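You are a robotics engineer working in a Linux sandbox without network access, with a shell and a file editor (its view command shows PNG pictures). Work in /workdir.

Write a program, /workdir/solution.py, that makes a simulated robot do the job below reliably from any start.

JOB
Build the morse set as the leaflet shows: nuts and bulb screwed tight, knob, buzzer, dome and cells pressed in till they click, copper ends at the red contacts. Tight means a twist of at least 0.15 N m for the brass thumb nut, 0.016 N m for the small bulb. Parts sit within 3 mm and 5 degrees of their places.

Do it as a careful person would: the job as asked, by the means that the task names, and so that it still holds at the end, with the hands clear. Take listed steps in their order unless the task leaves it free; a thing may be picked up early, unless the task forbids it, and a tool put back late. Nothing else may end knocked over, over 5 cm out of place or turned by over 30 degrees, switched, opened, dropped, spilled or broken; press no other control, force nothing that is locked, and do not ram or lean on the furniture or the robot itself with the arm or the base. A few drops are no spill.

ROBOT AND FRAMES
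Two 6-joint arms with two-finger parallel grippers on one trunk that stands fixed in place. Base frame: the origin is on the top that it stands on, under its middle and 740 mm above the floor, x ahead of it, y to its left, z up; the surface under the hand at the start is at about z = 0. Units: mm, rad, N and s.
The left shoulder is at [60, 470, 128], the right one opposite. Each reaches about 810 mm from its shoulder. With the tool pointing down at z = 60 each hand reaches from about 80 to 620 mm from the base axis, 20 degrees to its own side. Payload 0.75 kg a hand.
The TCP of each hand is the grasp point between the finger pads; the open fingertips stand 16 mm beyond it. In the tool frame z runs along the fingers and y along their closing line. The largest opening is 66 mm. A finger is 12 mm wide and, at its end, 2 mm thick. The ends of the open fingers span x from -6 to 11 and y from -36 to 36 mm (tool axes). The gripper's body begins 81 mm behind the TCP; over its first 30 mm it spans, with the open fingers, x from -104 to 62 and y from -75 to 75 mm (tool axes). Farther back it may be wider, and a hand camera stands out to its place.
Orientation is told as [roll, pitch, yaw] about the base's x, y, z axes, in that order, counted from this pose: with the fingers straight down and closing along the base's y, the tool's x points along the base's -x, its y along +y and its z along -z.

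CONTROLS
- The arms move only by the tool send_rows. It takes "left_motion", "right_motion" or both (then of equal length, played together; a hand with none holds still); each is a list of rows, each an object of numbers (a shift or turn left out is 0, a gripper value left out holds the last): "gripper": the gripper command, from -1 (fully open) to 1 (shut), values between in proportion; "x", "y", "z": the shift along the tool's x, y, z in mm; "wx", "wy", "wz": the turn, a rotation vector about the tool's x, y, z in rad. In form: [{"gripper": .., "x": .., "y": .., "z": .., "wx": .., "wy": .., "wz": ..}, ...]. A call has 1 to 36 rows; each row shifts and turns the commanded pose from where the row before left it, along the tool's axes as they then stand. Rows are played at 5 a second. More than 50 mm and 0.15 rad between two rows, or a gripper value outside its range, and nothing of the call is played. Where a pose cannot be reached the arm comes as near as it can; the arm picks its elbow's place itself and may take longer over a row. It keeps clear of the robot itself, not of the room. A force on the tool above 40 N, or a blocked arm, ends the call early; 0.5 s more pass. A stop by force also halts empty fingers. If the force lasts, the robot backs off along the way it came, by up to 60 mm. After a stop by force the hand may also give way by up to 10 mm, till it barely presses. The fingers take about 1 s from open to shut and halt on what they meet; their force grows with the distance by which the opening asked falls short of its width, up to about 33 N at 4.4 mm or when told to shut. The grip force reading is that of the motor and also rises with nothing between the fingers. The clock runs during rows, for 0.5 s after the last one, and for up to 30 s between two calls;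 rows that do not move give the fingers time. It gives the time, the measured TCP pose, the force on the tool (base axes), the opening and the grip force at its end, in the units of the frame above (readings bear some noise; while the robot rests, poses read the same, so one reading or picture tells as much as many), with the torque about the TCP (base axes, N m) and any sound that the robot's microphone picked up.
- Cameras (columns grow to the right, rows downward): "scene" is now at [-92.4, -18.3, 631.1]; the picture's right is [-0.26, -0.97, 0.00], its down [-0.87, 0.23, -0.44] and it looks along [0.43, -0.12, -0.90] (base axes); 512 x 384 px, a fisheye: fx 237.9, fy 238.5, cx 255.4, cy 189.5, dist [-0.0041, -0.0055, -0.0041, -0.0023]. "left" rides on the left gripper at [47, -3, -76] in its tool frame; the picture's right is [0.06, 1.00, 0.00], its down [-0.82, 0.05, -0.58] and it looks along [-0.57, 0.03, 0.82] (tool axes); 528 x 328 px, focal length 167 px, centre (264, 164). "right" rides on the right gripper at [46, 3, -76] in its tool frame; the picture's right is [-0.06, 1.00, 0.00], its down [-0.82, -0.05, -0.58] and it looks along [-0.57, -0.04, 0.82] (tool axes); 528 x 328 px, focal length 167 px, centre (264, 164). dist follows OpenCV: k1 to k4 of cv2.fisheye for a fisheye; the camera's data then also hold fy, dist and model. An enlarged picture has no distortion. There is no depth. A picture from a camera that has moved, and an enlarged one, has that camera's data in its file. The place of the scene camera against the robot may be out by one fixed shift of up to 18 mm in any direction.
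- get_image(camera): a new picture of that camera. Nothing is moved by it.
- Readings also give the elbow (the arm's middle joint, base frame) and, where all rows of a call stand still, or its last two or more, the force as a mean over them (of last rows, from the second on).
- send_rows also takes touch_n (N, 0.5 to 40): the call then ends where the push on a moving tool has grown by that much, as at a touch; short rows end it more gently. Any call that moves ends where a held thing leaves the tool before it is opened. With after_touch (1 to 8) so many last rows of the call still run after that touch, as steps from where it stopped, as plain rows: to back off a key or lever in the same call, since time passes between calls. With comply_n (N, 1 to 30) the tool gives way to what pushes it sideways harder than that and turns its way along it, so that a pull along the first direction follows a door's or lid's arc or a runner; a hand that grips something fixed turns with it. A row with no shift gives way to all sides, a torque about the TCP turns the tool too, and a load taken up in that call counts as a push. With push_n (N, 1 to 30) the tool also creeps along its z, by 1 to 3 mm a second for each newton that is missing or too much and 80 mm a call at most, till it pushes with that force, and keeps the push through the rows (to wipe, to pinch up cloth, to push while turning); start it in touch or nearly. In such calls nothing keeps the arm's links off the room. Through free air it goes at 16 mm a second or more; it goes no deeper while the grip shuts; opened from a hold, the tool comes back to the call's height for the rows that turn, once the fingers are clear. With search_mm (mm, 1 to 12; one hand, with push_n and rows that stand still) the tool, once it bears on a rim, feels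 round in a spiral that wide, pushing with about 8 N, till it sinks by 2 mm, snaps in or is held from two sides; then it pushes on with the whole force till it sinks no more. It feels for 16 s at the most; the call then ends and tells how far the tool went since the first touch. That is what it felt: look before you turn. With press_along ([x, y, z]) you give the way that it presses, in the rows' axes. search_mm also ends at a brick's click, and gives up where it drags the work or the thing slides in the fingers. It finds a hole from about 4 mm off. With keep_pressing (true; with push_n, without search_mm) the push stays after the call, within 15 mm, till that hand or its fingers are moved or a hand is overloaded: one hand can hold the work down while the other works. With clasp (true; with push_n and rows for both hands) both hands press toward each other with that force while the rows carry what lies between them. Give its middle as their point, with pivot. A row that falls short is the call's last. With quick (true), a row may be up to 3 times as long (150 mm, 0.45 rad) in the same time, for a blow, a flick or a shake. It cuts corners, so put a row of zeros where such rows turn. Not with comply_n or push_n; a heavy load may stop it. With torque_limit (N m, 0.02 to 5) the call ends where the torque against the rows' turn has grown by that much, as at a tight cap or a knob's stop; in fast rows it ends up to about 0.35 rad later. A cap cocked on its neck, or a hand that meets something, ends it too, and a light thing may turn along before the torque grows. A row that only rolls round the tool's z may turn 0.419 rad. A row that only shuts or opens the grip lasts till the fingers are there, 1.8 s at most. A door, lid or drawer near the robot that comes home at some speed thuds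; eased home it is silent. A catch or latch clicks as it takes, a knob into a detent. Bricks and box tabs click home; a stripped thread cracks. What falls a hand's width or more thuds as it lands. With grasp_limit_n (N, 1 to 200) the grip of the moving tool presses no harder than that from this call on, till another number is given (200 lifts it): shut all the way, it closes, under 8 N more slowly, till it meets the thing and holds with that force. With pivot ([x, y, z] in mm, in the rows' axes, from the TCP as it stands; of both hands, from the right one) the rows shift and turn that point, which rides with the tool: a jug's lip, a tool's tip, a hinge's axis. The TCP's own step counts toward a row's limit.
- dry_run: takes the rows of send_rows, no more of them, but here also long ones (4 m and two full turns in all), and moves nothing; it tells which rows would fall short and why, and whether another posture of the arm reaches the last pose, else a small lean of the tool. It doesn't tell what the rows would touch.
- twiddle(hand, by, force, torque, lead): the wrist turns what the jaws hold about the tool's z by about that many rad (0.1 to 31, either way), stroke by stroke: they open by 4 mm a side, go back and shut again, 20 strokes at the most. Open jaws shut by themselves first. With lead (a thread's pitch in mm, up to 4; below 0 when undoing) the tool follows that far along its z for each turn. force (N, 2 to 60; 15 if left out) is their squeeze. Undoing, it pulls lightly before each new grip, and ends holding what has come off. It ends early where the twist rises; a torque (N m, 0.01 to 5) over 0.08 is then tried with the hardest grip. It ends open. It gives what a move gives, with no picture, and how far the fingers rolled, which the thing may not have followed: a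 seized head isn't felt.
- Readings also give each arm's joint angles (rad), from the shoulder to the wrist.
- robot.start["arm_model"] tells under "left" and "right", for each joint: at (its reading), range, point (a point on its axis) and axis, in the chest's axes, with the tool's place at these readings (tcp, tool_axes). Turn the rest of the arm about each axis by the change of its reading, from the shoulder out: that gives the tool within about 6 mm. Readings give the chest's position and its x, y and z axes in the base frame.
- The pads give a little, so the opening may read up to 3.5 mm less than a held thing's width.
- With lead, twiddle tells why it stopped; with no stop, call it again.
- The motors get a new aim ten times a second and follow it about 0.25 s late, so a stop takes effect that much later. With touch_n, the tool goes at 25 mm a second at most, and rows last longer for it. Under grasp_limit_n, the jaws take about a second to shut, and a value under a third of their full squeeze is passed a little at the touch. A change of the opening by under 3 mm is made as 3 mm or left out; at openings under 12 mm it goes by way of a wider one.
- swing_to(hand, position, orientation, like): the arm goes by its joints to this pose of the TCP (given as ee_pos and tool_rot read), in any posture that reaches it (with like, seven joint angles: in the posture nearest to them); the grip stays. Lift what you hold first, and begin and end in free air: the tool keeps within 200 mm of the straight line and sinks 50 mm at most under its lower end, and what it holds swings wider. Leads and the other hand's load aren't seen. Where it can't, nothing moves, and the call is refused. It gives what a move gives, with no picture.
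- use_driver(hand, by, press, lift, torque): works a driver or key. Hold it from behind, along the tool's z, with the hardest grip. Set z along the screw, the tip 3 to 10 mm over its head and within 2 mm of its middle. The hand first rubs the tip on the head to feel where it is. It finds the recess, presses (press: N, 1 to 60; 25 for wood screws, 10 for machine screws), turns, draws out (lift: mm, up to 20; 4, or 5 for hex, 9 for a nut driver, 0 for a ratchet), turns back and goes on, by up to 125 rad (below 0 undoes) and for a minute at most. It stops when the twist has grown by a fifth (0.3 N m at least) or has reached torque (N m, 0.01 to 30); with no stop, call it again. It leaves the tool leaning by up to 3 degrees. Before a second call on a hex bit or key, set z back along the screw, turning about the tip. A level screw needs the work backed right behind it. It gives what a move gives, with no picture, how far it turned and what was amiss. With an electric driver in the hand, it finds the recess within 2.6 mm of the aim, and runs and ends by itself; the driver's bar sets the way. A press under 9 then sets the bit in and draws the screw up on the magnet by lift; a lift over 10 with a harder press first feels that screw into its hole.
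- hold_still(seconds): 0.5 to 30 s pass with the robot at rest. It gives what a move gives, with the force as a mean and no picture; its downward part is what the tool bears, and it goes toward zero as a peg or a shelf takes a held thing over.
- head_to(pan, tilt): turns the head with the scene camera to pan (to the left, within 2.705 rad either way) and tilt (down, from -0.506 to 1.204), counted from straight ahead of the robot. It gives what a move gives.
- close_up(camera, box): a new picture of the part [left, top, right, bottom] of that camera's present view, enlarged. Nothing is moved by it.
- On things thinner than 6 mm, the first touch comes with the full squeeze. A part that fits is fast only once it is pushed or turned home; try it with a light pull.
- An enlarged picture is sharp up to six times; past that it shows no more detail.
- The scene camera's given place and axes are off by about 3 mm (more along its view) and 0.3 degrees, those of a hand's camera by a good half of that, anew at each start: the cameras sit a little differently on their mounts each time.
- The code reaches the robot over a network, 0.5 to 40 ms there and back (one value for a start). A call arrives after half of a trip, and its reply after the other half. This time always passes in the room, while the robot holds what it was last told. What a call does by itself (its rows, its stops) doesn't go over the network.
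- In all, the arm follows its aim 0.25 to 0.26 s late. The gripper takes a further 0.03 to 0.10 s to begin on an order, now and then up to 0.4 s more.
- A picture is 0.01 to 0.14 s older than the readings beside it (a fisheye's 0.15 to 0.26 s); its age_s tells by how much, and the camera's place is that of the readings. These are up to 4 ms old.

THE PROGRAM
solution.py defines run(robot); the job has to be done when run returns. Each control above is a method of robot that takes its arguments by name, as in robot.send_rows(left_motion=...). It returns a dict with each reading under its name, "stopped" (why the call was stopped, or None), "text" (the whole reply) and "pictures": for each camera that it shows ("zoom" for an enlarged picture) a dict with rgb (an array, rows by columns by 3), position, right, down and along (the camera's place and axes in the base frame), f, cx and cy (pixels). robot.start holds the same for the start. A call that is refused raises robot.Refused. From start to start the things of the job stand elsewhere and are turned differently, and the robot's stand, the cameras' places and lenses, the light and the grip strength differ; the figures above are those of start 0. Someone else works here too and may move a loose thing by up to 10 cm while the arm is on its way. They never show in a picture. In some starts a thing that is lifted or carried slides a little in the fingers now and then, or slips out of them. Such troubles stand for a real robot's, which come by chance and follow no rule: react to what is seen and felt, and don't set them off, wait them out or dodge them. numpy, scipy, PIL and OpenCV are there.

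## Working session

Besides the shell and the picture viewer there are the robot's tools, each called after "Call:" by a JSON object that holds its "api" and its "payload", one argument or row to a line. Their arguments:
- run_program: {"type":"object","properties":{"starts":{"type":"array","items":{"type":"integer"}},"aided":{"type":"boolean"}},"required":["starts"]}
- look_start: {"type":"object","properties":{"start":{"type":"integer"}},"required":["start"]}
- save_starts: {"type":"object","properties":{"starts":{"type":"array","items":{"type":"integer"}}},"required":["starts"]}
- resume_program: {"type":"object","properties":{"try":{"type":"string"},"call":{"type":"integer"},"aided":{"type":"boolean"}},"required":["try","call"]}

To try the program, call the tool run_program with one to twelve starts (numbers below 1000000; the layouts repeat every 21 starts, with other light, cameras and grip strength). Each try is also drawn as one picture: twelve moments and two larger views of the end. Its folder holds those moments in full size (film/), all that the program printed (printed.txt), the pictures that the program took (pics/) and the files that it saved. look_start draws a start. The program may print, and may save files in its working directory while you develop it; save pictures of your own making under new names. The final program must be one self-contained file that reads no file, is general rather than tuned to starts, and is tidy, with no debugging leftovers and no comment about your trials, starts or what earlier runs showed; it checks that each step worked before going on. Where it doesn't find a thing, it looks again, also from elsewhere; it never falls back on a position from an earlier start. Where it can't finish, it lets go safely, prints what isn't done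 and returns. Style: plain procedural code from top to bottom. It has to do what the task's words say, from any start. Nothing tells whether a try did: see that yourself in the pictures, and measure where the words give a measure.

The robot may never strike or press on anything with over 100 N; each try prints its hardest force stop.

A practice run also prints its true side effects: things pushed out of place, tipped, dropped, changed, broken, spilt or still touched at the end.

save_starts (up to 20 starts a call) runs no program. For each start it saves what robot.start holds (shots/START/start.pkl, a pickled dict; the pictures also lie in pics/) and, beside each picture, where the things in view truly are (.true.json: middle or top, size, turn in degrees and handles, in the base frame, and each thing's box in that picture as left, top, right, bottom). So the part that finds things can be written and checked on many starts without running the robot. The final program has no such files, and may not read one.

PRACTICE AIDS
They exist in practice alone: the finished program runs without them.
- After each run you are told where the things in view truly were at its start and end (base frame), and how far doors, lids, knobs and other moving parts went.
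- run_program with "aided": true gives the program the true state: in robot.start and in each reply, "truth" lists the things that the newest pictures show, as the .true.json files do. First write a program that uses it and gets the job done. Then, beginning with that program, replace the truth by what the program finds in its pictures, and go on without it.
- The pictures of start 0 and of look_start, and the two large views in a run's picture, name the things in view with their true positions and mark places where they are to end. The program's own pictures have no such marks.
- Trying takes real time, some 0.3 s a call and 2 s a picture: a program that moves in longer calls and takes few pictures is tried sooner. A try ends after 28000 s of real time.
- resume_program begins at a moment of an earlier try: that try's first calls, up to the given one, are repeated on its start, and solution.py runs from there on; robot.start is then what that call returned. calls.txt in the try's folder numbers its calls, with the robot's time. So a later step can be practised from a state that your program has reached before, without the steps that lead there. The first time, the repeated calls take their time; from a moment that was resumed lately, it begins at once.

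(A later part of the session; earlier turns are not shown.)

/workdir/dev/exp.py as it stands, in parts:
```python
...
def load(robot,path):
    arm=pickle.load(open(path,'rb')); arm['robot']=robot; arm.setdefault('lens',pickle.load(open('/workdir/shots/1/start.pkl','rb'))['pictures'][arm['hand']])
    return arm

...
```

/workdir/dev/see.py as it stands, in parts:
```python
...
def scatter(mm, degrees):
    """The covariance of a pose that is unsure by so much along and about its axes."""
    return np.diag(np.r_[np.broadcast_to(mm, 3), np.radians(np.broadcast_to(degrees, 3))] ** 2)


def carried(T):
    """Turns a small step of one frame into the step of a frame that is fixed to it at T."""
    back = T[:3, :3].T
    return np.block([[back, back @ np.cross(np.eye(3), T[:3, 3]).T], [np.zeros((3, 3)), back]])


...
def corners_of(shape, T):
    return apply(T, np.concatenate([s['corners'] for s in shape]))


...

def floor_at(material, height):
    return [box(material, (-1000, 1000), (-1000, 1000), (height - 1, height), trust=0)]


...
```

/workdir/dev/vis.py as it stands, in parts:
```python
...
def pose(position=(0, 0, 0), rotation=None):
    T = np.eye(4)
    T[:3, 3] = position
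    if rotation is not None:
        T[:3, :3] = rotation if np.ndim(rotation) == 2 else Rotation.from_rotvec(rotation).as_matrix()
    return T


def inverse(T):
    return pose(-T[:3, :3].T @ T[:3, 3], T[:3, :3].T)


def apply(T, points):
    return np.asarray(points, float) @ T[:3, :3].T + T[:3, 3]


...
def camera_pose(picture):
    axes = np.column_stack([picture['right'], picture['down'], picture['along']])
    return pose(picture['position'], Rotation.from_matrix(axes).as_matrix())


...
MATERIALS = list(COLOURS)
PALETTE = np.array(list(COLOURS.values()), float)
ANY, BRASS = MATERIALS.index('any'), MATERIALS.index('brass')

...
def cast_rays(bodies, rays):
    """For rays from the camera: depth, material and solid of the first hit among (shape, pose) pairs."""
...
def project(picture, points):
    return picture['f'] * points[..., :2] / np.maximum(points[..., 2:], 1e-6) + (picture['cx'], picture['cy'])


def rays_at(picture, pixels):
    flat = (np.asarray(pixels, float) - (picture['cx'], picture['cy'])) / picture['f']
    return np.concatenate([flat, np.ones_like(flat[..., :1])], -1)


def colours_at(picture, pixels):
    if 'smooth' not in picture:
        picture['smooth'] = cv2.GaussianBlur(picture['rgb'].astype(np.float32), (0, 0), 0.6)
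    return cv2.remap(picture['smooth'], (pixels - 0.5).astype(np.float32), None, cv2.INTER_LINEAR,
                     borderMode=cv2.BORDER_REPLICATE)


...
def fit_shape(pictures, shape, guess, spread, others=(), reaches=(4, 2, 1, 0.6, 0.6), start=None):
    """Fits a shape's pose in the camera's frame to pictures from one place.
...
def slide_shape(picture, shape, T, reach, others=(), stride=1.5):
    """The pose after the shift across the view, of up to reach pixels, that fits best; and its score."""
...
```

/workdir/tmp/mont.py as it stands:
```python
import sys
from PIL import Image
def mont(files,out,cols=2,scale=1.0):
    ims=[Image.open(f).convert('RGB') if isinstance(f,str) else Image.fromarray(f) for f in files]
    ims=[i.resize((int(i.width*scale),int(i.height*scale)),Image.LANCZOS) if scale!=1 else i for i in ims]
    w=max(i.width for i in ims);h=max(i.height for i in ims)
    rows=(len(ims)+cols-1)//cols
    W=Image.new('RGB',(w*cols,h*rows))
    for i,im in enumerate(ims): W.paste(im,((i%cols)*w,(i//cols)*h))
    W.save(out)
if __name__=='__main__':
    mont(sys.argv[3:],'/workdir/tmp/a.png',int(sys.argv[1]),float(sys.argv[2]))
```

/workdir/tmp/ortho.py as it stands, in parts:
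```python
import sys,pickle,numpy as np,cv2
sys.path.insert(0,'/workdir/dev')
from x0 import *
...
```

Call:
{"api": "run_program", "payload": {
  "starts": [0,2,3,4,5,6,7,8],
  "aided": true
}}

```text
start 0: the program ran to its end; ended at 10 s after 9 calls; force stops 0; side effects: none; picture: runs/026_start0/film.png
truly, at the start (base frame, mm): morse board middle [176.0, -44.0, 20.0], turned -88.0 degrees; spacer block middle [233.0, 190.0, 10.0], turned 0.0 degrees; brass strip middle [165.0, 265.0, 21.0], turned 0.0 degrees; brass thumb nut middle [153.0, 189.0, 11.0], turned 90.0 degrees; brass thumb nut middle [107.0, 189.0, 11.0], turned 90.0 degrees; round cell middle [225.0, -250.0, 17.0], turned -90.0 degrees; round cell middle [225.0, -320.0, 17.0], turned 90.0 degrees; key knob middle [62.0, 189.0, 15.0], turned 90.0 degrees; buzzer middle [150.0, -245.0, 14.0], turned 90.0 degrees; lamp dome middle [150.0, -325.0, 23.0], turned 90.0 degrees; morse set leaflet middle [437.0, 33.0, 133.0], turned -85.0 degrees; key parts tray middle [165.0, 225.0, 10.0], turned -90.0 degrees; buzzer parts tray middle [175.0, -285.0, 7.0], turned -90.0 degrees; tape measure middle [650.0, -530.0, 33.0], turned -70.0 degrees; offcut bin middle [620.0, -680.0, 63.0], turned -90.0 degrees
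truly, at the end (base frame, mm): morse board middle [176.0, -44.0, 20.0], turned -88.0 degrees; spacer block middle [233.0, 190.0, 10.0], turned 0.0 degrees; brass strip middle [165.0, 265.0, 21.0], turned 0.0 degrees; brass thumb nut middle [153.0, 189.0, 11.0], turned 90.0 degrees; brass thumb nut middle [107.0, 189.0, 11.0], turned 90.0 degrees; round cell middle [225.0, -250.0, 17.0], turned -90.0 degrees; round cell middle [225.0, -320.0, 17.0], turned 90.0 degrees; key knob middle [62.0, 189.0, 15.0], turned 90.0 degrees; buzzer middle [150.0, -245.0, 14.0], turned 90.0 degrees; small bulb middle [105.0, -285.0, 19.0], turned 90.0 degrees; lamp dome middle [150.0, -325.0, 23.0], turned 90.0 degrees; orange t-shirt middle [289.0, 547.0, 31.0], its own corners (two of the hem, then the upper outer ends) [[321.0, 558.0, 9.0], [295.0, 565.0, 1.0], [231.0, 633.0, 1.0], [316.0, 447.0, 2.0]], the middle of its top edge [245.0, 530.0, 2.0], 21% lying open; buzzer parts tray middle [175.0, -285.0, 7.0], turned -90.0 degrees; key parts tray middle [165.0, 225.0, 10.0], turned -90.0 degrees; tape measure middle [650.0, -530.0, 33.0], turned -70.0 degrees; magnifying glass middle [630.0, 560.0, 9.0], turned -65.0 degrees

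start 2: the program ran to its end; ended at 11 s after 9 calls; force stops 0; side effects: none; picture: runs/026_start2/film.png
truly, at the start (base frame, mm): morse board middle [159.0, -10.0, 20.0], turned -89.0 degrees; spacer block middle [231.0, 191.0, 10.0], turned 1.0 degrees; brass strip middle [162.0, 265.0, 21.0], turned 1.0 degrees; brass thumb nut middle [151.0, 189.0, 11.0], turned 91.0 degrees; brass thumb nut middle [105.0, 188.0, 11.0], turned 91.0 degrees; round cell middle [227.0, -235.0, 17.0], turned -92.0 degrees; round cell middle [224.0, -305.0, 17.0], turned 88.0 degrees; key knob middle [60.0, 188.0, 15.0], turned 91.0 degrees; buzzer middle [152.0, -227.0, 14.0], turned 88.0 degrees; lamp dome middle [149.0, -307.0, 23.0], turned 88.0 degrees; morse set leaflet middle [435.0, -4.0, 133.0], turned -90.0 degrees; buzzer parts tray middle [176.0, -268.0, 7.0], turned -92.0 degrees; key parts tray middle [163.0, 225.0, 10.0], turned -89.0 degrees; tape measure middle [650.0, -530.0, 33.0], turned -70.0 degrees
truly, at the end (base frame, mm): morse board middle [159.0, -10.0, 20.0], turned -89.0 degrees; spacer block middle [231.0, 191.0, 10.0], turned 1.0 degrees; brass strip middle [162.0, 265.0, 21.0], turned 1.0 degrees; brass thumb nut middle [151.0, 189.0, 11.0], turned 91.0 degrees; brass thumb nut middle [105.0, 188.0, 11.0], turned 91.0 degrees; round cell middle [227.0, -235.0, 17.0], turned -92.0 degrees; round cell middle [224.0, -305.0, 17.0], turned 88.0 degrees; key knob middle [60.0, 188.0, 15.0], turned 91.0 degrees; buzzer middle [152.0, -227.0, 14.0], turned 88.0 degrees; small bulb middle [106.0, -265.0, 19.0], turned 88.0 degrees; lamp dome middle [149.0, -307.0, 23.0], turned 88.0 degrees; orange t-shirt middle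 [289.0, 547.0, 31.0], its own corners (two of the hem, then the upper outer ends) [[321.0, 558.0, 9.0], [295.0, 565.0, 1.0], [231.0, 633.0, 1.0], [316.0, 447.0, 2.0]], the middle of its top edge [245.0, 530.0, 2.0], 21% lying open; buzzer parts tray middle [176.0, -268.0, 7.0], turned -92.0 degrees; key parts tray middle [163.0, 225.0, 10.0], turned -89.0 degrees; tape measure middle [650.0, -530.0, 33.0], turned -70.0 degrees; magnifying glass middle [630.0, 560.0, 9.0], turned -65.0 degrees

start 3: the program ran to its end; ended at 10 s after 9 calls; force stops 0; side effects: none; picture: runs/026_start3/film.png
truly, at the start (base frame, mm): morse board middle [158.0, -11.0, 20.0], turned -85.0 degrees; spacer block middle [236.0, 201.0, 10.0], turned 1.0 degrees; brass strip middle [167.0, 275.0, 21.0], turned 1.0 degrees; brass thumb nut middle [156.0, 199.0, 11.0], turned 91.0 degrees; brass thumb nut middle [110.0, 198.0, 11.0], turned 91.0 degrees; round cell middle [227.0, -265.0, 17.0], turned -95.0 degrees; round cell middle [220.0, -335.0, 17.0], turned 85.0 degrees; key knob middle [65.0, 197.0, 15.0], turned 91.0 degrees; buzzer middle [152.0, -253.0, 14.0], turned 85.0 degrees; lamp dome middle [145.0, -333.0, 23.0], turned 85.0 degrees; morse set leaflet middle [448.0, -119.0, 133.0], turned -80.0 degrees; buzzer parts tray middle [174.0, -295.0, 7.0], turned -95.0 degrees; key parts tray middle [167.0, 235.0, 10.0], turned -89.0 degrees; tape measure middle [650.0, -530.0, 33.0], turned -70.0 degrees
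truly, at the end (base frame, mm): morse board middle [158.0, -11.0, 20.0], turned -85.0 degrees; spacer block middle [236.0, 201.0, 10.0], turned 1.0 degrees; brass strip middle [167.0, 275.0, 21.0], turned 1.0 degrees; brass thumb nut middle [156.0, 199.0, 11.0], turned 91.0 degrees; brass thumb nut middle [110.0, 198.0, 11.0], turned 91.0 degrees; round cell middle [227.0, -265.0, 17.0], turned -95.0 degrees; round cell middle [220.0, -335.0, 17.0], turned 85.0 degrees; key knob middle [65.0, 197.0, 15.0], turned 91.0 degrees; buzzer middle [152.0, -253.0, 14.0], turned 85.0 degrees; small bulb middle [104.0, -289.0, 19.0], turned 85.0 degrees; lamp dome middle [145.0, -333.0, 23.0], turned 85.0 degrees; orange t-shirt middle [289.0, 547.0, 31.0], its own corners (two of the hem, then the upper outer ends) [[321.0, 558.0, 9.0], [295.0, 565.0, 1.0], [231.0, 633.0, 1.0], [316.0, 447.0, 2.0]], the middle of its top edge [245.0, 530.0, 2.0], 21% lying open; buzzer parts tray middle [174.0, -295.0, 7.0], turned -95.0 degrees; key parts tray middle [167.0, 235.0, 10.0], turned -89.0 degrees; tape measure middle [650.0, -530.0, 33.0], turned -70.0 degrees; morse set leaflet middle [448.0, -119.0, 133.0], turned -80.0 degrees

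start 4: the program ran to its end; ended at 10 s after 9 calls; force stops 0; side effects: none; picture: runs/026_start4/film.png
truly, at the start (base frame, mm): morse board middle [177.0, -18.0, 20.0], turned -94.0 degrees; spacer block middle [245.0, 194.0, 10.0], turned 1.0 degrees; brass strip middle [175.0, 268.0, 21.0], turned 1.0 degrees; brass thumb nut middle [165.0, 191.0, 11.0], turned 91.0 degrees; brass thumb nut middle [119.0, 191.0, 11.0], turned 91.0 degrees; round cell middle [220.0, -255.0, 17.0], turned -88.0 degrees; round cell middle [222.0, -325.0, 17.0], turned 92.0 degrees; key knob middle [74.0, 190.0, 15.0], turned 91.0 degrees; buzzer middle [145.0, -252.0, 14.0], turned 92.0 degrees; lamp dome middle [147.0, -332.0, 23.0], turned 92.0 degrees; morse set leaflet middle [457.0, -56.0, 133.0], turned -93.0 degrees; key parts tray middle [176.0, 228.0, 10.0], turned -89.0 degrees; buzzer parts tray middle [171.0, -292.0, 7.0], turned -88.0 degrees; tape measure middle [650.0, -530.0, 33.0], turned -70.0 degrees; offcut bin middle [620.0, -680.0, 63.0], turned -90.0 degrees
truly, at the end (base frame, mm): morse board middle [177.0, -18.0, 20.0], turned -94.0 degrees; spacer block middle [245.0, 194.0, 10.0], turned 1.0 degrees; brass strip middle [175.0, 268.0, 21.0], turned 1.0 degrees; brass thumb nut middle [165.0, 191.0, 11.0], turned 91.0 degrees; brass thumb nut middle [119.0, 191.0, 11.0], turned 91.0 degrees; round cell middle [220.0, -255.0, 17.0], turned -88.0 degrees; round cell middle [222.0, -325.0, 17.0], turned 92.0 degrees; key knob middle [74.0, 190.0, 15.0], turned 91.0 degrees; buzzer middle [145.0, -252.0, 14.0], turned 92.0 degrees; small bulb middle [101.0, -294.0, 19.0], turned 92.0 degrees; lamp dome middle [147.0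, -332.0, 23.0], turned 92.0 degrees; orange t-shirt middle [289.0, 547.0, 31.0], its own corners (two of the hem, then the upper outer ends) [[321.0, 558.0, 9.0], [295.0, 565.0, 1.0], [231.0, 633.0, 1.0], [316.0, 447.0, 2.0]], the middle of its top edge [245.0, 530.0, 2.0], 21% lying open; buzzer parts tray middle [171.0, -292.0, 7.0], turned -88.0 degrees; key parts tray middle [176.0, 228.0, 10.0], turned -89.0 degrees; tape measure middle [650.0, -530.0, 33.0], turned -70.0 degrees; magnifying glass middle [630.0, 560.0, 9.0], turned -65.0 degrees

start 5: the program ran to its end; ended at 9 s after 9 calls; force stops 0; side effects: none; picture: runs/026_start5/film.png
truly, at the start (base frame, mm): morse board middle [179.0, -48.0, 20.0], turned -84.0 degrees; spacer block middle [237.0, 202.0, 10.0], turned 3.0 degrees; brass strip middle [165.0, 273.0, 21.0], turned 3.0 degrees; brass thumb nut middle [157.0, 197.0, 11.0], turned 93.0 degrees; brass thumb nut middle [111.0, 194.0, 11.0], turned 93.0 degrees; round cell middle [224.0, -258.0, 17.0], turned -93.0 degrees; round cell middle [220.0, -328.0, 17.0], turned 87.0 degrees; key knob middle [66.0, 192.0, 15.0], turned 93.0 degrees; buzzer middle [149.0, -249.0, 14.0], turned 87.0 degrees; lamp dome middle [145.0, -329.0, 23.0], turned 87.0 degrees; orange t-shirt middle [289.0, 547.0, 31.0], its own corners (two of the hem, then the upper outer ends) [[321.0, 558.0, 9.0], [295.0, 565.0, 1.0], [231.0, 633.0, 1.0], [316.0, 447.0, 2.0]], the middle of its top edge [245.0, 530.0, 2.0], 21% lying open; magnifying glass middle [630.0, 560.0, 9.0], turned -65.0 degrees; morse set leaflet middle [422.0, -126.0, 133.0], turned -87.0 degrees; buzzer parts tray middle [172.0, -290.0, 7.0], turned -93.0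 degrees; key parts tray middle [167.0, 233.0, 10.0], turned -87.0 degrees
truly, at the end (base frame, mm): morse board middle [179.0, -48.0, 20.0], turned -84.0 degrees; spacer block middle [237.0, 202.0, 10.0], turned 3.0 degrees; brass strip middle [165.0, 273.0, 21.0], turned 3.0 degrees; brass thumb nut middle [157.0, 197.0, 11.0], turned 93.0 degrees; brass thumb nut middle [111.0, 194.0, 11.0], turned 93.0 degrees; round cell middle [224.0, -258.0, 17.0], turned -93.0 degrees; round cell middle [220.0, -328.0, 17.0], turned 87.0 degrees; key knob middle [66.0, 192.0, 15.0], turned 93.0 degrees; buzzer middle [149.0, -249.0, 14.0], turned 87.0 degrees; small bulb middle [102.0, -287.0, 19.0], turned 87.0 degrees; lamp dome middle [145.0, -329.0, 23.0], turned 87.0 degrees; orange t-shirt middle [289.0, 547.0, 31.0], its own corners (two of the hem, then the upper outer ends) [[321.0, 558.0, 9.0], [295.0, 565.0, 1.0], [231.0, 633.0, 1.0], [316.0, 447.0, 2.0]], the middle of its top edge [245.0, 530.0, 2.0], 21% lying open; buzzer parts tray middle [172.0, -290.0, 7.0], turned -93.0 degrees; key parts tray middle [167.0, 233.0, 10.0], turned -87.0 degrees; morse set leaflet middle [422.0, -126.0, 133.0], turned -87.0 degrees; tape measure middle [650.0, -530.0, 33.0], turned -70.0 degrees

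start 6: the program ran to its end; ended at 11 s after 9 calls; force stops 0; side effects: none; picture: runs/026_start6/film.png
truly, at the start (base frame, mm): morse board middle [180.0, -16.0, 20.0], turned -83.0 degrees; spacer block middle [241.0, 189.0, 10.0], turned -2.0 degrees; brass strip middle [175.0, 266.0, 21.0], turned -2.0 degrees; brass thumb nut middle [161.0, 190.0, 11.0], turned 88.0 degrees; brass thumb nut middle [115.0, 191.0, 11.0], turned 88.0 degrees; round cell middle [225.0, -240.0, 17.0], turned -97.0 degrees; round cell middle [217.0, -310.0, 17.0], turned 83.0 degrees; key knob middle [70.0, 192.0, 15.0], turned 88.0 degrees; buzzer middle [151.0, -227.0, 14.0], turned 83.0 degrees; lamp dome middle [142.0, -306.0, 23.0], turned 83.0 degrees; morse set leaflet middle [452.0, 26.0, 133.0], turned -98.0 degrees; key parts tray middle [174.0, 226.0, 10.0], turned -92.0 degrees; buzzer parts tray middle [171.0, -269.0, 7.0], turned -97.0 degrees; felt disc middle [518.0, -337.0, 680.0], turned 90.0 degrees
truly, at the end (base frame, mm): morse board middle [180.0, -16.0, 20.0], turned -83.0 degrees; spacer block middle [241.0, 189.0, 10.0], turned -2.0 degrees; brass strip middle [175.0, 266.0, 21.0], turned -2.0 degrees; brass thumb nut middle [161.0, 190.0, 11.0], turned 88.0 degrees; brass thumb nut middle [115.0, 191.0, 11.0], turned 88.0 degrees; round cell middle [225.0, -240.0, 17.0], turned -97.0 degrees; round cell middle [217.0, -310.0, 17.0], turned 83.0 degrees; key knob middle [70.0, 192.0, 15.0], turned 88.0 degrees; buzzer middle [151.0, -227.0, 14.0], turned 83.0 degrees; small bulb middle [101.0, -261.0, 19.0], turned 83.0 degrees; lamp dome middle [142.0, -306.0, 23.0], turned 83.0 degrees; orange t-shirt middle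 [289.0, 547.0, 31.0], its own corners (two of the hem, then the upper outer ends) [[321.0, 558.0, 9.0], [295.0, 565.0, 1.0], [231.0, 633.0, 1.0], [316.0, 447.0, 2.0]], the middle of its top edge [245.0, 530.0, 2.0], 21% lying open; buzzer parts tray middle [171.0, -269.0, 7.0], turned -97.0 degrees; key parts tray middle [174.0, 226.0, 10.0], turned -92.0 degrees; tape measure middle [650.0, -530.0, 33.0], turned -70.0 degrees; magnifying glass middle [630.0, 560.0, 9.0], turned -65.0 degrees

start 7: the program ran to its end; ended at 10 s after 9 calls; force stops 0; side effects: none; picture: runs/026_start7/film.png
truly, at the start (base frame, mm): morse board middle [182.0, -27.0, 20.0], turned -84.0 degrees; spacer block middle [241.0, 198.0, 10.0], turned 1.0 degrees; brass strip middle [171.0, 271.0, 21.0], turned 1.0 degrees; brass thumb nut middle [161.0, 195.0, 11.0], turned 91.0 degrees; brass thumb nut middle [115.0, 194.0, 11.0], turned 91.0 degrees; round cell middle [219.0, -256.0, 17.0], turned -87.0 degrees; round cell middle [223.0, -326.0, 17.0], turned 93.0 degrees; key knob middle [70.0, 193.0, 15.0], turned 91.0 degrees; buzzer middle [144.0, -255.0, 14.0], turned 93.0 degrees; lamp dome middle [148.0, -335.0, 23.0], turned 93.0 degrees; morse set leaflet middle [427.0, -142.0, 133.0], turned -98.0 degrees; key parts tray middle [172.0, 231.0, 10.0], turned -89.0 degrees; buzzer parts tray middle [171.0, -293.0, 7.0], turned -87.0 degrees; tape measure middle [650.0, -530.0, 33.0], turned -70.0 degrees; offcut bin middle [620.0, -680.0, 63.0], turned -90.0 degrees
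truly, at the end (base frame, mm): morse board middle [182.0, -27.0, 20.0], turned -84.0 degrees; spacer block middle [241.0, 198.0, 10.0], turned 1.0 degrees; brass strip middle [171.0, 271.0, 21.0], turned 1.0 degrees; brass thumb nut middle [161.0, 195.0, 11.0], turned 91.0 degrees; brass thumb nut middle [115.0, 194.0, 11.0], turned 91.0 degrees; round cell middle [219.0, -256.0, 17.0], turned -87.0 degrees; round cell middle [223.0, -326.0, 17.0], turned 93.0 degrees; key knob middle [70.0, 193.0, 15.0], turned 91.0 degrees; buzzer middle [144.0, -255.0, 14.0], turned 93.0 degrees; small bulb middle [101.0, -297.0, 19.0], turned 93.0 degrees; lamp dome middle [148.0, -335.0, 23.0], turned 93.0 degrees; orange t-shirt middle [289.0, 547.0, 31.0], its own corners (two of the hem, then the upper outer ends) [[321.0, 558.0, 9.0], [295.0, 565.0, 1.0], [231.0, 633.0, 1.0], [316.0, 447.0, 2.0]], the middle of its top edge [245.0, 530.0, 2.0], 21% lying open; buzzer parts tray middle [171.0, -293.0, 7.0], turned -87.0 degrees; key parts tray middle [172.0, 231.0, 10.0], turned -89.0 degrees; morse set leaflet middle [427.0, -142.0, 133.0], turned -98.0 degrees; tape measure middle [650.0, -530.0, 33.0], turned -70.0 degrees

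start 8: the program ran to its end; ended at 9 s after 9 calls; force stops 0; side effects: none; picture: runs/026_start8/film.png
truly, at the start (base frame, mm): morse board middle [154.0, -42.0, 20.0], turned -87.0 degrees; spacer block middle [233.0, 190.0, 10.0], turned 0.0 degrees; brass strip middle [165.0, 265.0, 21.0], turned 0.0 degrees; brass thumb nut middle [153.0, 189.0, 11.0], turned 90.0 degrees; brass thumb nut middle [107.0, 189.0, 11.0], turned 90.0 degrees; round cell middle [222.0, -242.0, 17.0], turned -90.0 degrees; round cell middle [222.0, -312.0, 17.0], turned 90.0 degrees; key knob middle [62.0, 189.0, 15.0], turned 90.0 degrees; buzzer middle [147.0, -237.0, 14.0], turned 90.0 degrees; lamp dome middle [147.0, -317.0, 23.0], turned 90.0 degrees; morse set leaflet middle [437.0, -130.0, 133.0], turned -95.0 degrees; orange t-shirt middle [289.0, 547.0, 31.0], its own corners (two of the hem, then the upper outer ends) [[321.0, 558.0, 9.0], [295.0, 565.0, 1.0], [231.0, 633.0, 1.0], [316.0, 447.0, 2.0]], the middle of its top edge [245.0, 530.0, 2.0], 21% lying open; buzzer parts tray middle [172.0, -277.0, 7.0], turned -90.0 degrees; magnifying glass middle [630.0, 560.0, 9.0], turned -65.0 degrees; key parts tray middle [165.0, 225.0, 10.0], turned -90.0 degrees
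truly, at the end (base frame, mm): morse board middle [154.0, -42.0, 20.0], turned -87.0 degrees; spacer block middle [233.0, 190.0, 10.0], turned 0.0 degrees; brass strip middle [165.0, 265.0, 21.0], turned 0.0 degrees; brass thumb nut middle [153.0, 189.0, 11.0], turned 90.0 degrees; brass thumb nut middle [107.0, 189.0, 11.0], turned 90.0 degrees; round cell middle [222.0, -242.0, 17.0], turned -90.0 degrees; round cell middle [222.0, -312.0, 17.0], turned 90.0 degrees; key knob middle [62.0, 189.0, 15.0], turned 90.0 degrees; buzzer middle [147.0, -237.0, 14.0], turned 90.0 degrees; small bulb middle [102.0, -276.0, 19.0], turned 90.0 degrees; lamp dome middle [147.0, -317.0, 23.0], turned 90.0 degrees; orange t-shirt middle [289.0, 547.0, 31.0], its own corners (two of the hem, then the upper outer ends) [[321.0, 558.0, 9.0], [295.0, 565.0, 1.0], [231.0, 633.0, 1.0], [316.0, 447.0, 2.0]], the middle of its top edge [245.0, 530.0, 2.0], 21% lying open; buzzer parts tray middle [172.0, -277.0, 7.0], turned -90.0 degrees; key parts tray middle [165.0, 225.0, 10.0], turned -90.0 degrees; morse set leaflet middle [437.0, -130.0, 133.0], turned -95.0 degrees; tape measure middle [650.0, -530.0, 33.0], turned -70.0 degrees
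```

```bash
cd /workdir
python - <<'EOF'
import pickle,sys,numpy as np
sys.path.insert(0,'tmp')
from mont import mont
ims=[]
for s in (0,3,5,6):
    d=pickle.load(open(f'runs/026_start{s}/scene.pkl','rb'))
    ims+= [z['rgb'] for z in d['zooms']]
print({k:(v if k!='rgb' else v.shape) for k,v in d['zooms'][0].items()})
mont(ims,'tmp/a.png',6,0.55)
EOF
```

```text
{'position': array([-97.6,   0. , 625.4]), 'right': array([ 3.e-04, -1.e+00,  0.e+00]), 'down': array([-9.319e-01, -3.000e-04, -3.626e-01]), 'along': array([ 3.626e-01,  1.000e-04, -9.319e-01]), 'f': 681.1, 'cx': 564.7, 'cy': 288.2, 'age_s': 0.217, 'rgb': (512, 512, 3)}
```

View /workdir/tmp/a.png

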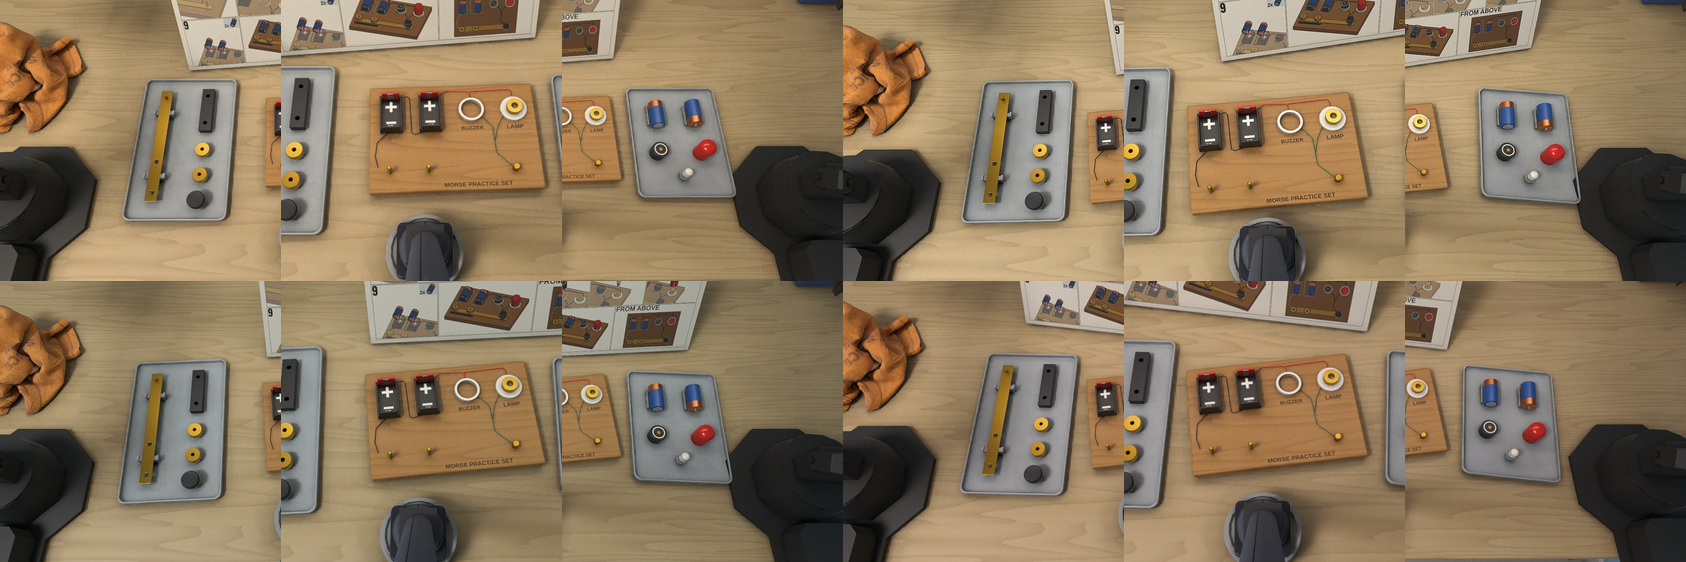

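```bash
cd /workdir; python - <<'EOF'
import pickle,sys,numpy as np,json
sys.path.insert(0,'dev')
from vis import *
np.set_printoptions(precision=0,suppress=True,linewidth=200)
def col(p,pt):
    px=project(p,apply(inverse(camera_pose(p)),pt)); x,y=px.round().astype(int)
    return np.median(p['rgb'][y-3:y+4,x-3:x+4].reshape(-1,3),0)
for s in (0,2,3,4,5,6,7,8):
    d=pickle.load(open(f'runs/026_start{s}/scene.pkl','rb')); Z=d['zooms']
    t={x['name']:np.array(x['centre']) for x in d['truth']}
    print(s,'med',np.median(Z[1]['rgb'].reshape(-1,3),0),np.median(Z[2]['rgb'].reshape(-1,3),0),'table',col(Z[1],(40,-120,0)),'wood',col(Z[1],t['morse board']+(-20,0,0)),'tray',col(Z[0],t['key parts tray']+(0,3,-6)),'strip',col(Z[0],t['brass strip']+(20,0,-4)),'knob',col(Z[0],t['key knob']+(0,0,10)),'dome',col(Z[2],t['lamp dome']),'bulb',col(Z[2],t['small bulb']+(0,0,10)))
for s in range(20):
    st=pickle.load(open(f'shots/{s}/start.pkl','rb'))
    print(s,[np.median(st['pictures'][c]['rgb'][20:100,150:380].reshape(-1,3),0).astype(int).tolist() for c in ('left','right')],end='; ')
EOF
```

```text
Traceback (most recent call last):
  File "<stdin>", line 11, in <module>
KeyError: 'small bulb'
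```

```bash
cd /workdir; cat > tmp/tr.py <<'EOF'
import re,glob,numpy as np,pickle
def scene(s):
    d=pickle.load(open(glob.glob(f'/workdir/runs/026_start{s}/scene.pkl')[0],'rb')); return d
EOF
python - <<'EOF'
import pickle,sys,numpy as np,json
sys.path.insert(0,'dev')
from vis import *
np.set_printoptions(precision=0,suppress=True,linewidth=200)
def col(p,pt):
    px=project(p,apply(inverse(camera_pose(p)),pt)); x,y=px.round().astype(int)
    return np.median(p['rgb'][y-2:y+3,x-2:x+3].reshape(-1,3),0)
for s in (0,2,3,4,5,6,7,8):
    d=pickle.load(open(f'runs/026_start{s}/scene.pkl','rb')); Z=d['zooms']
    t={x['name']:np.array(x['centre']) for x in d['truth']}
    print(s,'med',np.median(Z[1]['rgb'].reshape(-1,3),0),np.median(Z[2]['rgb'].reshape(-1,3),0),'table',col(Z[1],(40,-120,0)),'wood',col(Z[1],t['morse board']+(-20,0,0)),'tray',col(Z[0],t['key parts tray']+(0,3,-6)),'strip',col(Z[0],t['brass strip']+(20,0,-4)),'knob',col(Z[0],t['key knob']+(0,0,10)),'dome',col(Z[2],t['lamp dome']),'bulb',col(Z[2],(t['lamp dome']+t['buzzer'])/2+(-45,0,10)))
for s in range(20):
    st=pickle.load(open(f'shots/{s}/start.pkl','rb'))
    print(s,[np.median(st['pictures'][c]['rgb'][20:100,150:380].reshape(-1,3),0).astype(int).tolist() for c in ('right',)],np.median(st['pictures']['scene']['rgb'][100:260,130:380].reshape(-1,3),0),end='; ')
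EOF
```

```text
0 med [169. 134.  93.] [147. 126.  89.] table [147. 122.  86.] wood [174. 125.  74.] tray [159. 159. 154.] strip [182. 135.  40.] knob [66. 64. 60.] dome [160.  38.  32.] bulb [172. 161. 142.]
2 med [151. 125.  89.] [131. 116.  86.] table [132. 113.  83.] wood [156. 115.  70.] tray [145. 151. 151.] strip [161. 124.  38.] knob [57. 58. 57.] dome [159.  36.  31.] bulb [174. 171. 158.]
3 med [176. 141. 103.] [148. 129.  94.] table [144. 120.  87.] wood [189. 138.  82.] tray [157. 158. 155.] strip [173. 131.  40.] knob [67. 66. 64.] dome [173.  41.  34.] bulb [237. 227. 209.]
4 med [155. 122.  86.] [132. 112.  79.] table [137. 113.  79.] wood [160. 113.  68.] tray [144. 142. 138.] strip [167. 122.  39.] knob [59. 54. 52.] dome [165.  39.  32.] bulb [194. 183. 163.]
5 med [152. 125.  92.] [127. 113.  83.] table [130. 112.  82.] wood [166. 125.  76.] tray [143. 150. 151.] strip [154. 119.  37.] knob [56. 58. 57.] dome [187.  85.  81.] bulb [201. 197. 181.]
6 med [155. 123.  90.] [135. 114.  85.] table [137. 113.  83.] wood [167. 120.  74.] tray [148. 147. 148.] strip [139. 109.  42.] knob [57. 54. 54.] dome [147.  34.  30.] bulb [98. 94. 94.]
7 med [162. 131.  97.] [134. 116.  86.] table [139. 118.  86.] wood [163. 118.  74.] tray [148. 152. 151.] strip [165. 125.  39.] knob [60. 60. 59.] dome [173.  39.  33.] bulb [203. 197. 181.]
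8 med [155. 133.  99.] [129. 119.  87.] table [134. 120.  88.] wood [162. 126.  78.] tray [149. 162. 162.] strip [163. 132.  40.] knob [58. 61. 61.] dome [170.  41.  36.] bulb [172. 179. 169.]
0 [[180, 154, 114]] [153. 130.  94.]; 1 [[155, 134, 99]] [175. 152. 117.]; 2 [[174, 149, 110]] [120. 123. 102.]; 3 [[183, 161, 120]] [167. 143. 110.]; 4 [[183, 160, 118]] [147. 122.  92.]; 5 [[158, 133, 101]] [145. 128. 100.]; 6 [[173, 153, 119]] [131. 115.  88.]; 7 [[150, 130, 97]] [155. 133. 104.]; 8 [[155, 136, 101]] [146. 136. 105.]; 9 [[145, 132, 101]] [148. 149. 145.]; 10 [[165, 153, 120]] [137. 122.  91.]; 11 [[186, 155, 114]] [143. 141. 139.]; 12 [[175, 155, 118]] [139. 131. 100.]; 13 [[143, 128, 95]] [147. 144. 129.]; 14 [[139, 128, 95]] [151. 142. 116.]; 15 [[148, 133, 101]] [145. 126.  96.]; 16 [[154, 135, 101]] [152. 128.  97.]; 17 [[136, 126, 95]] [160. 145. 122.]; 18 [[175, 162, 131]] [143. 128.  96.]; 19 [[165, 148, 112]] [148. 138. 104.]; 
```

```bash
cd /workdir; cat > dev/find.py <<'EOF'
from see import *

# ---------------------------------------------------------------- finding things on the table

GRID = 2.0
TABLE = np.stack(np.meshgrid(np.arange(-60, 520, GRID), np.arange(-560, 560, GRID), indexing='ij'), -1)


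def likeness(colours):
    """How much each colour looks like each material, from 0 to 1."""
    def features(rgb):
        return np.log(rgb + 15) @ np.array([[0.17, 1, 0], [0.17, -1, 0.8], [0.17, 0, -0.8]])

    a, b = features(colours.astype(np.float32)), features(PALETTE)
    distance = (a ** 2).sum(-1)[..., None] - 2 * a @ b.T + (b ** 2).sum(-1)
    weights = np.exp(-distance / 0.05)
    return (weights / np.maximum(weights.max(-1, keepdims=True), 0.05)).astype(np.float32)


def margin_in(picture, points):
    """How many pixels inside the picture's border these points lie."""
    pixels = project(picture, apply(inverse(picture['pose']), points))
    return np.minimum(pixels, picture['rgb'].shape[1::-1] - pixels).min(-1), pixels


def top_view(pictures, height):
    """The materials at this height, seen from straight above; later pictures cover earlier ones."""
    points = np.concatenate([TABLE, np.full_like(TABLE[..., :1], height)], -1)
    view = np.zeros(points.shape, np.float32)
    for picture in pictures:
        margin, pixels = margin_in(picture, points)
        view[margin > 2] = colours_at(picture, pixels)[margin > 2]
    return likeness(view)


def stencils(shape, rest):
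    """For each material a filter that answers to the shape from above, and against more of the same around it."""
    half = int(np.linalg.norm(corners_of(shape, rest)[:, :2], axis=1).max() / GRID) + 6
    steps = np.arange(-half, half + 1) * GRID
    flat = np.stack(np.meshgrid(steps, steps, indexing='ij'), -1).reshape(-1, 2)
    depth, material, _ = cast_rays([(shape, pose((0, 0, -5000)) @ rest)], np.column_stack([flat / 5000, -np.ones(len(flat))]))
    material, inside = material.reshape(2 * half + 1, -1), np.isfinite(depth).reshape(2 * half + 1, -1).astype(np.uint8)
    counts = np.bincount(material[material != ANY])
    band = cv2.dilate(inside, np.ones((9, 9))) > cv2.dilate(inside, np.ones((3, 3)))
    filters = {m: (material == m) / np.sqrt(counts[m]) / np.sqrt(counts).sum() for m in np.flatnonzero(counts > 0.02 * counts.sum())}
    filters[counts.argmax()] = filters[counts.argmax()] - 0.7 * band / band.sum()
    return filters


def candidates(view, shape, rest, turns, count):
    """The places and turns at which the top view looks most like the shape."""
    filters, scores = stencils(shape, rest), []
    for turn in turns:
        score = 0
        for material, stencil in filters.items():
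            middle = (len(stencil) - 1) / 2
            spin = cv2.getRotationMatrix2D((middle, middle), np.degrees(turn), 1)
            score = score + cv2.filter2D(view[..., material], -1, cv2.warpAffine(stencil, spin, stencil.shape),
                                         borderType=cv2.BORDER_CONSTANT)
        scores.append(score)
    best, which = np.max(scores, 0), np.argmax(scores, 0)
    found = []
    for _ in range(count):
        cell = np.unravel_index(best.argmax(), best.shape)
        found.append((best[cell], pose((*TABLE[cell], 0), (0, 0, turns[which[cell]])) @ rest))
        best[np.linalg.norm(TABLE - TABLE[cell], axis=-1) < 20] = -1
    return found


def agreement(picture, shape, T, others):
    """How far the picture shows the shape's colours where it should."""
    pixels = project(picture, apply(T, np.concatenate([s['corners'] for s in shape])))
    spots = np.stack(np.meshgrid(*np.linspace(pixels.min(0), pixels.max(0), 40).T), -1)
    _, material, owner = cast_rays([(shape, T), *others], rays_at(picture, spots.reshape(-1, 2)))
    own = np.isin(owner, [id(s) for s in shape]) & (material != ANY)
    alike = likeness(colours_at(picture, spots)).reshape(len(own), -1)
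    alike[:, DARK] = alike[:, BLACK] = np.maximum(alike[:, DARK], alike[:, BLACK])
    return alike[own, material[own]].mean() if own.any() else 0.0


def confirm(pictures, shape, guess, around):
    """Fits a candidate in the picture that shows it best; gives its merit and its pose."""
    picture = max(pictures, key=lambda p: min(margin_in(p, corners_of(shape, guess))[0].min(), 5) * p['f'])
    to_camera = inverse(picture['pose'])
    others = [(body, to_camera @ T) for body, T in around]
    level = carried(pose(rotation=guess[:3, :3]))
    T = slide_shape(picture, shape, to_camera @ guess, 6, others, 1.0)[0]
    T, share, _ = fit_shape([picture], shape, to_camera @ guess, level @ scatter((10, 10, 2), (0.3, 0.3, 8)) @ level.T,
                            others, (4, 3, 2, 1.5), T)
    return share * agreement(picture, shape, T, others), picture['pose'] @ T
EOF
python - <<'EOF'
import re
s=open('/workdir/dev/vis.py').read()
s=s.replace("ANY, BRASS = MATERIALS.index('any'), MATERIALS.index('brass')","ANY, BRASS, DARK, BLACK = (MATERIALS.index(name) for name in ('any', 'brass', 'dark', 'black'))")
open('/workdir/dev/vis.py','w').write(s)
EOF
cat > tmp/f1.py <<'EOF'
import sys,time; sys.path[:0]=['/workdir/dev','/workdir/tmp']
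from find import *
from tr import scene
np.set_printoptions(precision=0,suppress=True,linewidth=200)
NAMES={'spacer':'spacer block','strip':'brass strip','nut':'brass thumb nut','knob':'key knob','buzzer':'buzzer','bulb':'small bulb','dome':'lamp dome','cell':'round cell'}
for s in map(int,sys.argv[1:]):
    d=scene(s); Z=d['zooms']
    for z in Z: z['pose']=camera_pose(z)
    t0=time.time(); V=top_view(Z,18)
    sh=[b for b in BOARD if b['material']!=MATERIALS.index('table')]
    c=candidates(V,sh,np.eye(4),np.radians(np.arange(0,360,5)),2)
    tb=[x for x in d['truth'] if x['name']=='morse board'][0]
    out=[]
    for sc,T in c:
        m,P=confirm(Z,sh,T,[]); out.append('%.2f/%.2f'%(sc,m))
        if len(out)==1: B=P; off=P[:3,3]-np.r_[tb['centre'][:2],0]; out.append('%s %.1f'%(off,np.degrees(np.arctan2(P[1,0],P[0,0]))-tb['yaw']))
    print(s,'board',*out,'%.1fs'%(time.time()-t0))
    for k,n in NAMES.items():
        t0=time.time()
        rest=pose((0,0,{'strip':16,'cell':17}.get(k,4)))
        C=corners_of(SHAPES[k],rest); V=top_view(Z,{'strip':17,'bulb':27}.get(k,C[:,2].max()*.7+C[:,2].min()*.3))
        turns=np.radians({'spacer':np.arange(0,180,10),'strip':np.arange(0,360,3),'cell':np.arange(0,360,15)}.get(k,[0]))
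        out=[]
        for sc,T in candidates(V,SHAPES[k],rest,turns,4):
            m,P=confirm(Z,SHAPES[k],T,[(BOARD,B)])
            tr=[np.array(x['centre']) for x in d['truth'] if x['name']==n] or [np.array([100,-280,0])]
            e=min((P[:2,3]-x[:2]-off[:2] for x in tr),key=np.linalg.norm)
            out.append('%.2f/%.2f'%(sc,m)+(' %s %.0f'%(e,np.degrees(np.arctan2(P[1,0],P[0,0]))) if np.linalg.norm(e)<25 else ' x'))
        print('  ',k,' | '.join(out),'%.1fs'%(time.time()-t0))
EOF
python tmp/f1.py 0 3 6 8
```

```text
0 board 0.31/0.85 [-0. -3.  8.] -0.0 0.26/0.01 2.3s
   spacer 0.70/0.95 [4. 3.] -0 | 0.64/0.18 x | 0.60/0.16 x | 0.58/0.11 x 0.5s
   strip 0.44/0.38 [3. 5.] -0 | 0.41/0.30 [23.  5.] 180 | 0.38/0.26 [-15.   5.] -0 | 0.36/0.27 x 1.6s
   nut 0.30/0.09 x | 0.26/0.09 x | 0.26/0.13 [2. 4.] -0 | 0.25/0.08 x 0.2s
   knob 0.88/0.99 [2. 4.] -0 | 0.77/0.30 x | 0.77/0.29 x | 0.68/0.33 x 0.1s
   buzzer 0.47/0.37 x | 0.43/0.82 [ 4. -4.] -0 | 0.39/0.18 x | 0.38/0.06 x 0.2s
   bulb 0.78/0.05 x | 0.77/0.41 x | 0.76/0.36 x | 0.76/0.35 x 0.1s
   dome 0.73/0.74 [ 3. -5.] -1 | 0.43/0.74 [ 3. -5.] -2 | 0.17/0.74 [ 4. -6.] -1 | 0.14/0.03 x 0.2s
   cell 0.68/0.64 [ 3. -4.] -180 | 0.62/0.52 [ 5. -4.] 0 | 0.37/0.22 [18. -4.] -4 | 0.36/0.14 x 0.5s
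3 board 0.43/0.87 [-4. -2.  7.] 0.4 0.29/0.07 2.2s
   spacer 0.72/0.95 [2. 2.] 1 | 0.61/0.21 x | 0.59/0.17 x | 0.55/0.03 x 0.5s
   strip 0.28/0.24 [2. 3.] 1 | 0.27/0.21 [21.  3.] -179 | 0.24/0.18 [-10.   3.] 1 | 0.24/0.17 x 1.6s
   nut 0.23/0.01 x | 0.23/0.00 x | 0.23/0.00 x | 0.23/0.01 x 0.1s
   knob 0.89/0.98 [1. 2.] 0 | 0.76/0.38 x | 0.76/0.31 x | 0.69/0.31 x 0.2s
   buzzer 0.51/0.86 [ 4. -5.] -0 | 0.48/0.32 x | 0.38/0.17 x | 0.38/0.19 x 0.2s
   bulb 0.80/0.20 x | 0.75/0.36 x | 0.74/0.88 [  7. -14.] -1 | 0.73/0.24 x 0.2s
   dome 0.76/0.72 [ 3. -5.] -0 | 0.42/0.72 [ 3. -5.] -1 | 0.14/0.14 x | 0.12/0.07 x 0.2s
   cell 0.71/0.70 [ 4. -5.] 175 | 0.68/0.61 [ 4. -4.] -5 | 0.39/0.28 [19. -6.] -5 | 0.36/0.19 [-12.  -3.] -179 0.6s
6 board 0.31/0.85 [ 4.  4. 10.] 0.0 0.24/0.08 2.1s
   spacer 0.66/0.94 [4. 4.] -2 | 0.64/0.00 x | 0.60/0.19 x | 0.60/0.06 x 0.5s
   strip 0.23/0.19 [2. 6.] -1 | 0.21/0.16 [24.  5.] 179 | 0.19/0.14 x | 0.19/0.14 [-11.   6.] -1 1.7s
   nut 0.23/0.01 x | 0.23/0.01 x | 0.23/0.01 x | 0.23/0.00 x 0.2s
   knob 0.84/0.21 x | 0.84/0.99 [1. 5.] -0 | 0.77/0.31 x | 0.76/0.38 x 0.1s
   buzzer 0.48/0.82 [ 4. -4.] 1 | 0.45/0.07 x | 0.43/0.32 x | 0.38/0.16 x 0.2s
   bulb 0.76/0.81 [ 5. 14.] 0 | 0.74/0.15 x | 0.73/0.15 x | 0.73/0.19 x 0.1s
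   dome 0.75/0.73 [ 4. -6.] -0 | 0.42/0.73 [ 4. -6.] 2 | 0.12/0.03 x | 0.12/0.02 x 0.2s
   cell 0.75/0.74 [ 5. -5.] 174 | 0.71/0.62 [ 6. -5.] -6 | 0.44/0.25 [20. -7.] -7 | 0.40/0.10 x 0.6s
8 board 0.53/0.86 [-0.  6.  6.] -0.2 0.33/0.09 2.1s
   spacer 0.71/0.95 [1. 2.] 0 | 0.58/0.14 x | 0.57/0.00 x | 0.57/0.14 x 0.5s
   strip 0.24/0.21 [1. 3.] 0 | 0.23/0.18 [20.  3.] -180 | 0.21/0.16 [-11.   3.] 0 | 0.20/0.14 x 1.6s
   nut 0.23/0.00 x | 0.23/0.01 x | 0.23/0.01 x | 0.23/0.00 x 0.1s
   knob 0.88/0.94 [0. 2.] 0 | 0.84/0.24 x | 0.77/0.31 x | 0.76/0.38 x 0.2s
   buzzer 0.49/0.83 [ 3. -2.] 0 | 0.47/0.33 x | 0.45/0.07 x | 0.38/0.16 x 0.2s
   bulb 0.78/0.74 x | 0.75/0.80 [5. 0.] -0 | 0.75/0.61 x | 0.74/0.32 x 0.2s
   dome 0.74/0.61 [ 3. -3.] 1 | 0.29/0.61 [ 3. -3.] 1 | 0.11/0.28 [  9. -11.] 1 | 0.07/0.03 x 0.2s
   cell 0.74/0.66 [ 3. -2.] -180 | 0.68/0.58 [ 4. -2.] -0 | 0.46/0.27 [17. -2.] -4 | 0.38/0.23 [-10.  -2.] -180 0.5s
```

```bash
cd /workdir; cat > tmp/f2.py <<'EOF'
import sys,time; sys.path[:0]=['/workdir/dev','/workdir/tmp']
from find import *
from tr import scene
np.set_printoptions(precision=0,suppress=True,linewidth=200)
NAMES={'spacer':'spacer block','strip':'brass strip','nut':'brass thumb nut','knob':'key knob','buzzer':'buzzer','bulb':'small bulb','dome':'lamp dome','cell':'round cell','board':'morse board'}
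acc={}
for s in (0,2,3,4,5,6,7,8):
    d=scene(s); Z=d['zooms']
    for z in Z: z['pose']=pose((0,0,-9))@camera_pose(z)
    for k,n in NAMES.items():
        for x in d['truth']:
            if x['name']!=n: continue
            sh=BOARD if k=='board' else SHAPES[k]
            P=pose((*x['centre'][:2],{'cell':17,'strip':16,'board':0}.get(k,4)),(0,0,np.radians(x['yaw']+(90 if k=='cell' else 0))))
            m,P=confirm(Z,sh,P,[])
            pic=max(Z,key=lambda p:margin_in(p,corners_of(sh,P))[0].min()); T=inverse(pic['pose'])@P
            px=project(pic,corners_of(sh,T)); sp=np.stack(np.meshgrid(*np.linspace(px.min(0),px.max(0),60).T),-1)
            _,mat,_=cast_rays([(sh,T)],rays_at(pic,sp.reshape(-1,2))); c=colours_at(pic,sp).reshape(-1,3)
            for m in set(mat)-{ANY}: acc.setdefault((k,MATERIALS[m]),[]).append(c[mat==m])
for k,v in acc.items():
    v=np.concatenate(v); o=np.argsort(v.sum(1)); n=len(v)
    print(k,n,*[v[o[int(a*n):int((a+.1)*n)]].mean(0) for a in (.1,.45,.8)])
EOF
python tmp/f2.py
```

```text
('spacer', 'dark') 20589 [49. 49. 48.] [65. 63. 61.] [73. 71. 68.]
('spacer', 'black') 787 [4. 4. 4.] [14. 14. 13.] [33. 32. 31.]
('strip', 'brass') 11175 [117.  90.  30.] [136. 104.  37.] [158. 121.  40.]
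('nut', 'brass') 40304 [109.  89.  44.] [184. 141.  50.] [226. 179.  68.]
('nut', 'black') 2019 [25. 14.  1.] [49. 30.  5.] [95. 69. 18.]
('knob', 'dark') 21370 [49. 48. 47.] [60. 60. 59.] [67. 67. 65.]
('buzzer', 'brass') 676 [118.  96.  55.] [151. 120.  60.] [174. 137.  60.]
('buzzer', 'dark') 17736 [39. 40. 40.] [61. 59. 55.] [88. 86. 80.]
('buzzer', 'white') 2200 [155. 153. 147.] [176. 174. 168.] [189. 189. 183.]
('dome', 'red') 19410 [119.  37.  34.] [152.  41.  36.] [175.  50.  44.]
('cell', 'blue') 31467 [43. 63. 98.] [ 49.  75. 122.] [ 81. 100. 142.]
('cell', 'copper') 12540 [90. 57. 40.] [102.  68.  50.] [202. 129.  83.]
('cell', 'steel') 452 [81. 64. 54.] [94. 84. 78.] [116. 105.  99.]
('board', 'wood') 17366 [140. 102.  64.] [163. 120.  74.] [176. 129.  79.]
('board', 'table') 2752 [96. 81. 59.] [120. 101.  74.] [155. 131.  95.]
('board', 'brass') 341 [109.  81.  28.] [190. 149.  63.] [231. 196.  90.]
('board', 'dark') 1700 [42. 32. 23.] [71. 63. 56.] [83. 77. 70.]
('board', 'white') 732 [168. 155. 137.] [205. 197. 183.] [229. 223. 209.]
('board', 'red') 376 [62. 22. 19.] [93. 34. 30.] [177.  82.  63.]
('board', 'green') 90 [97. 90. 56.] [110.  98.  59.] [119. 105.  65.]
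```

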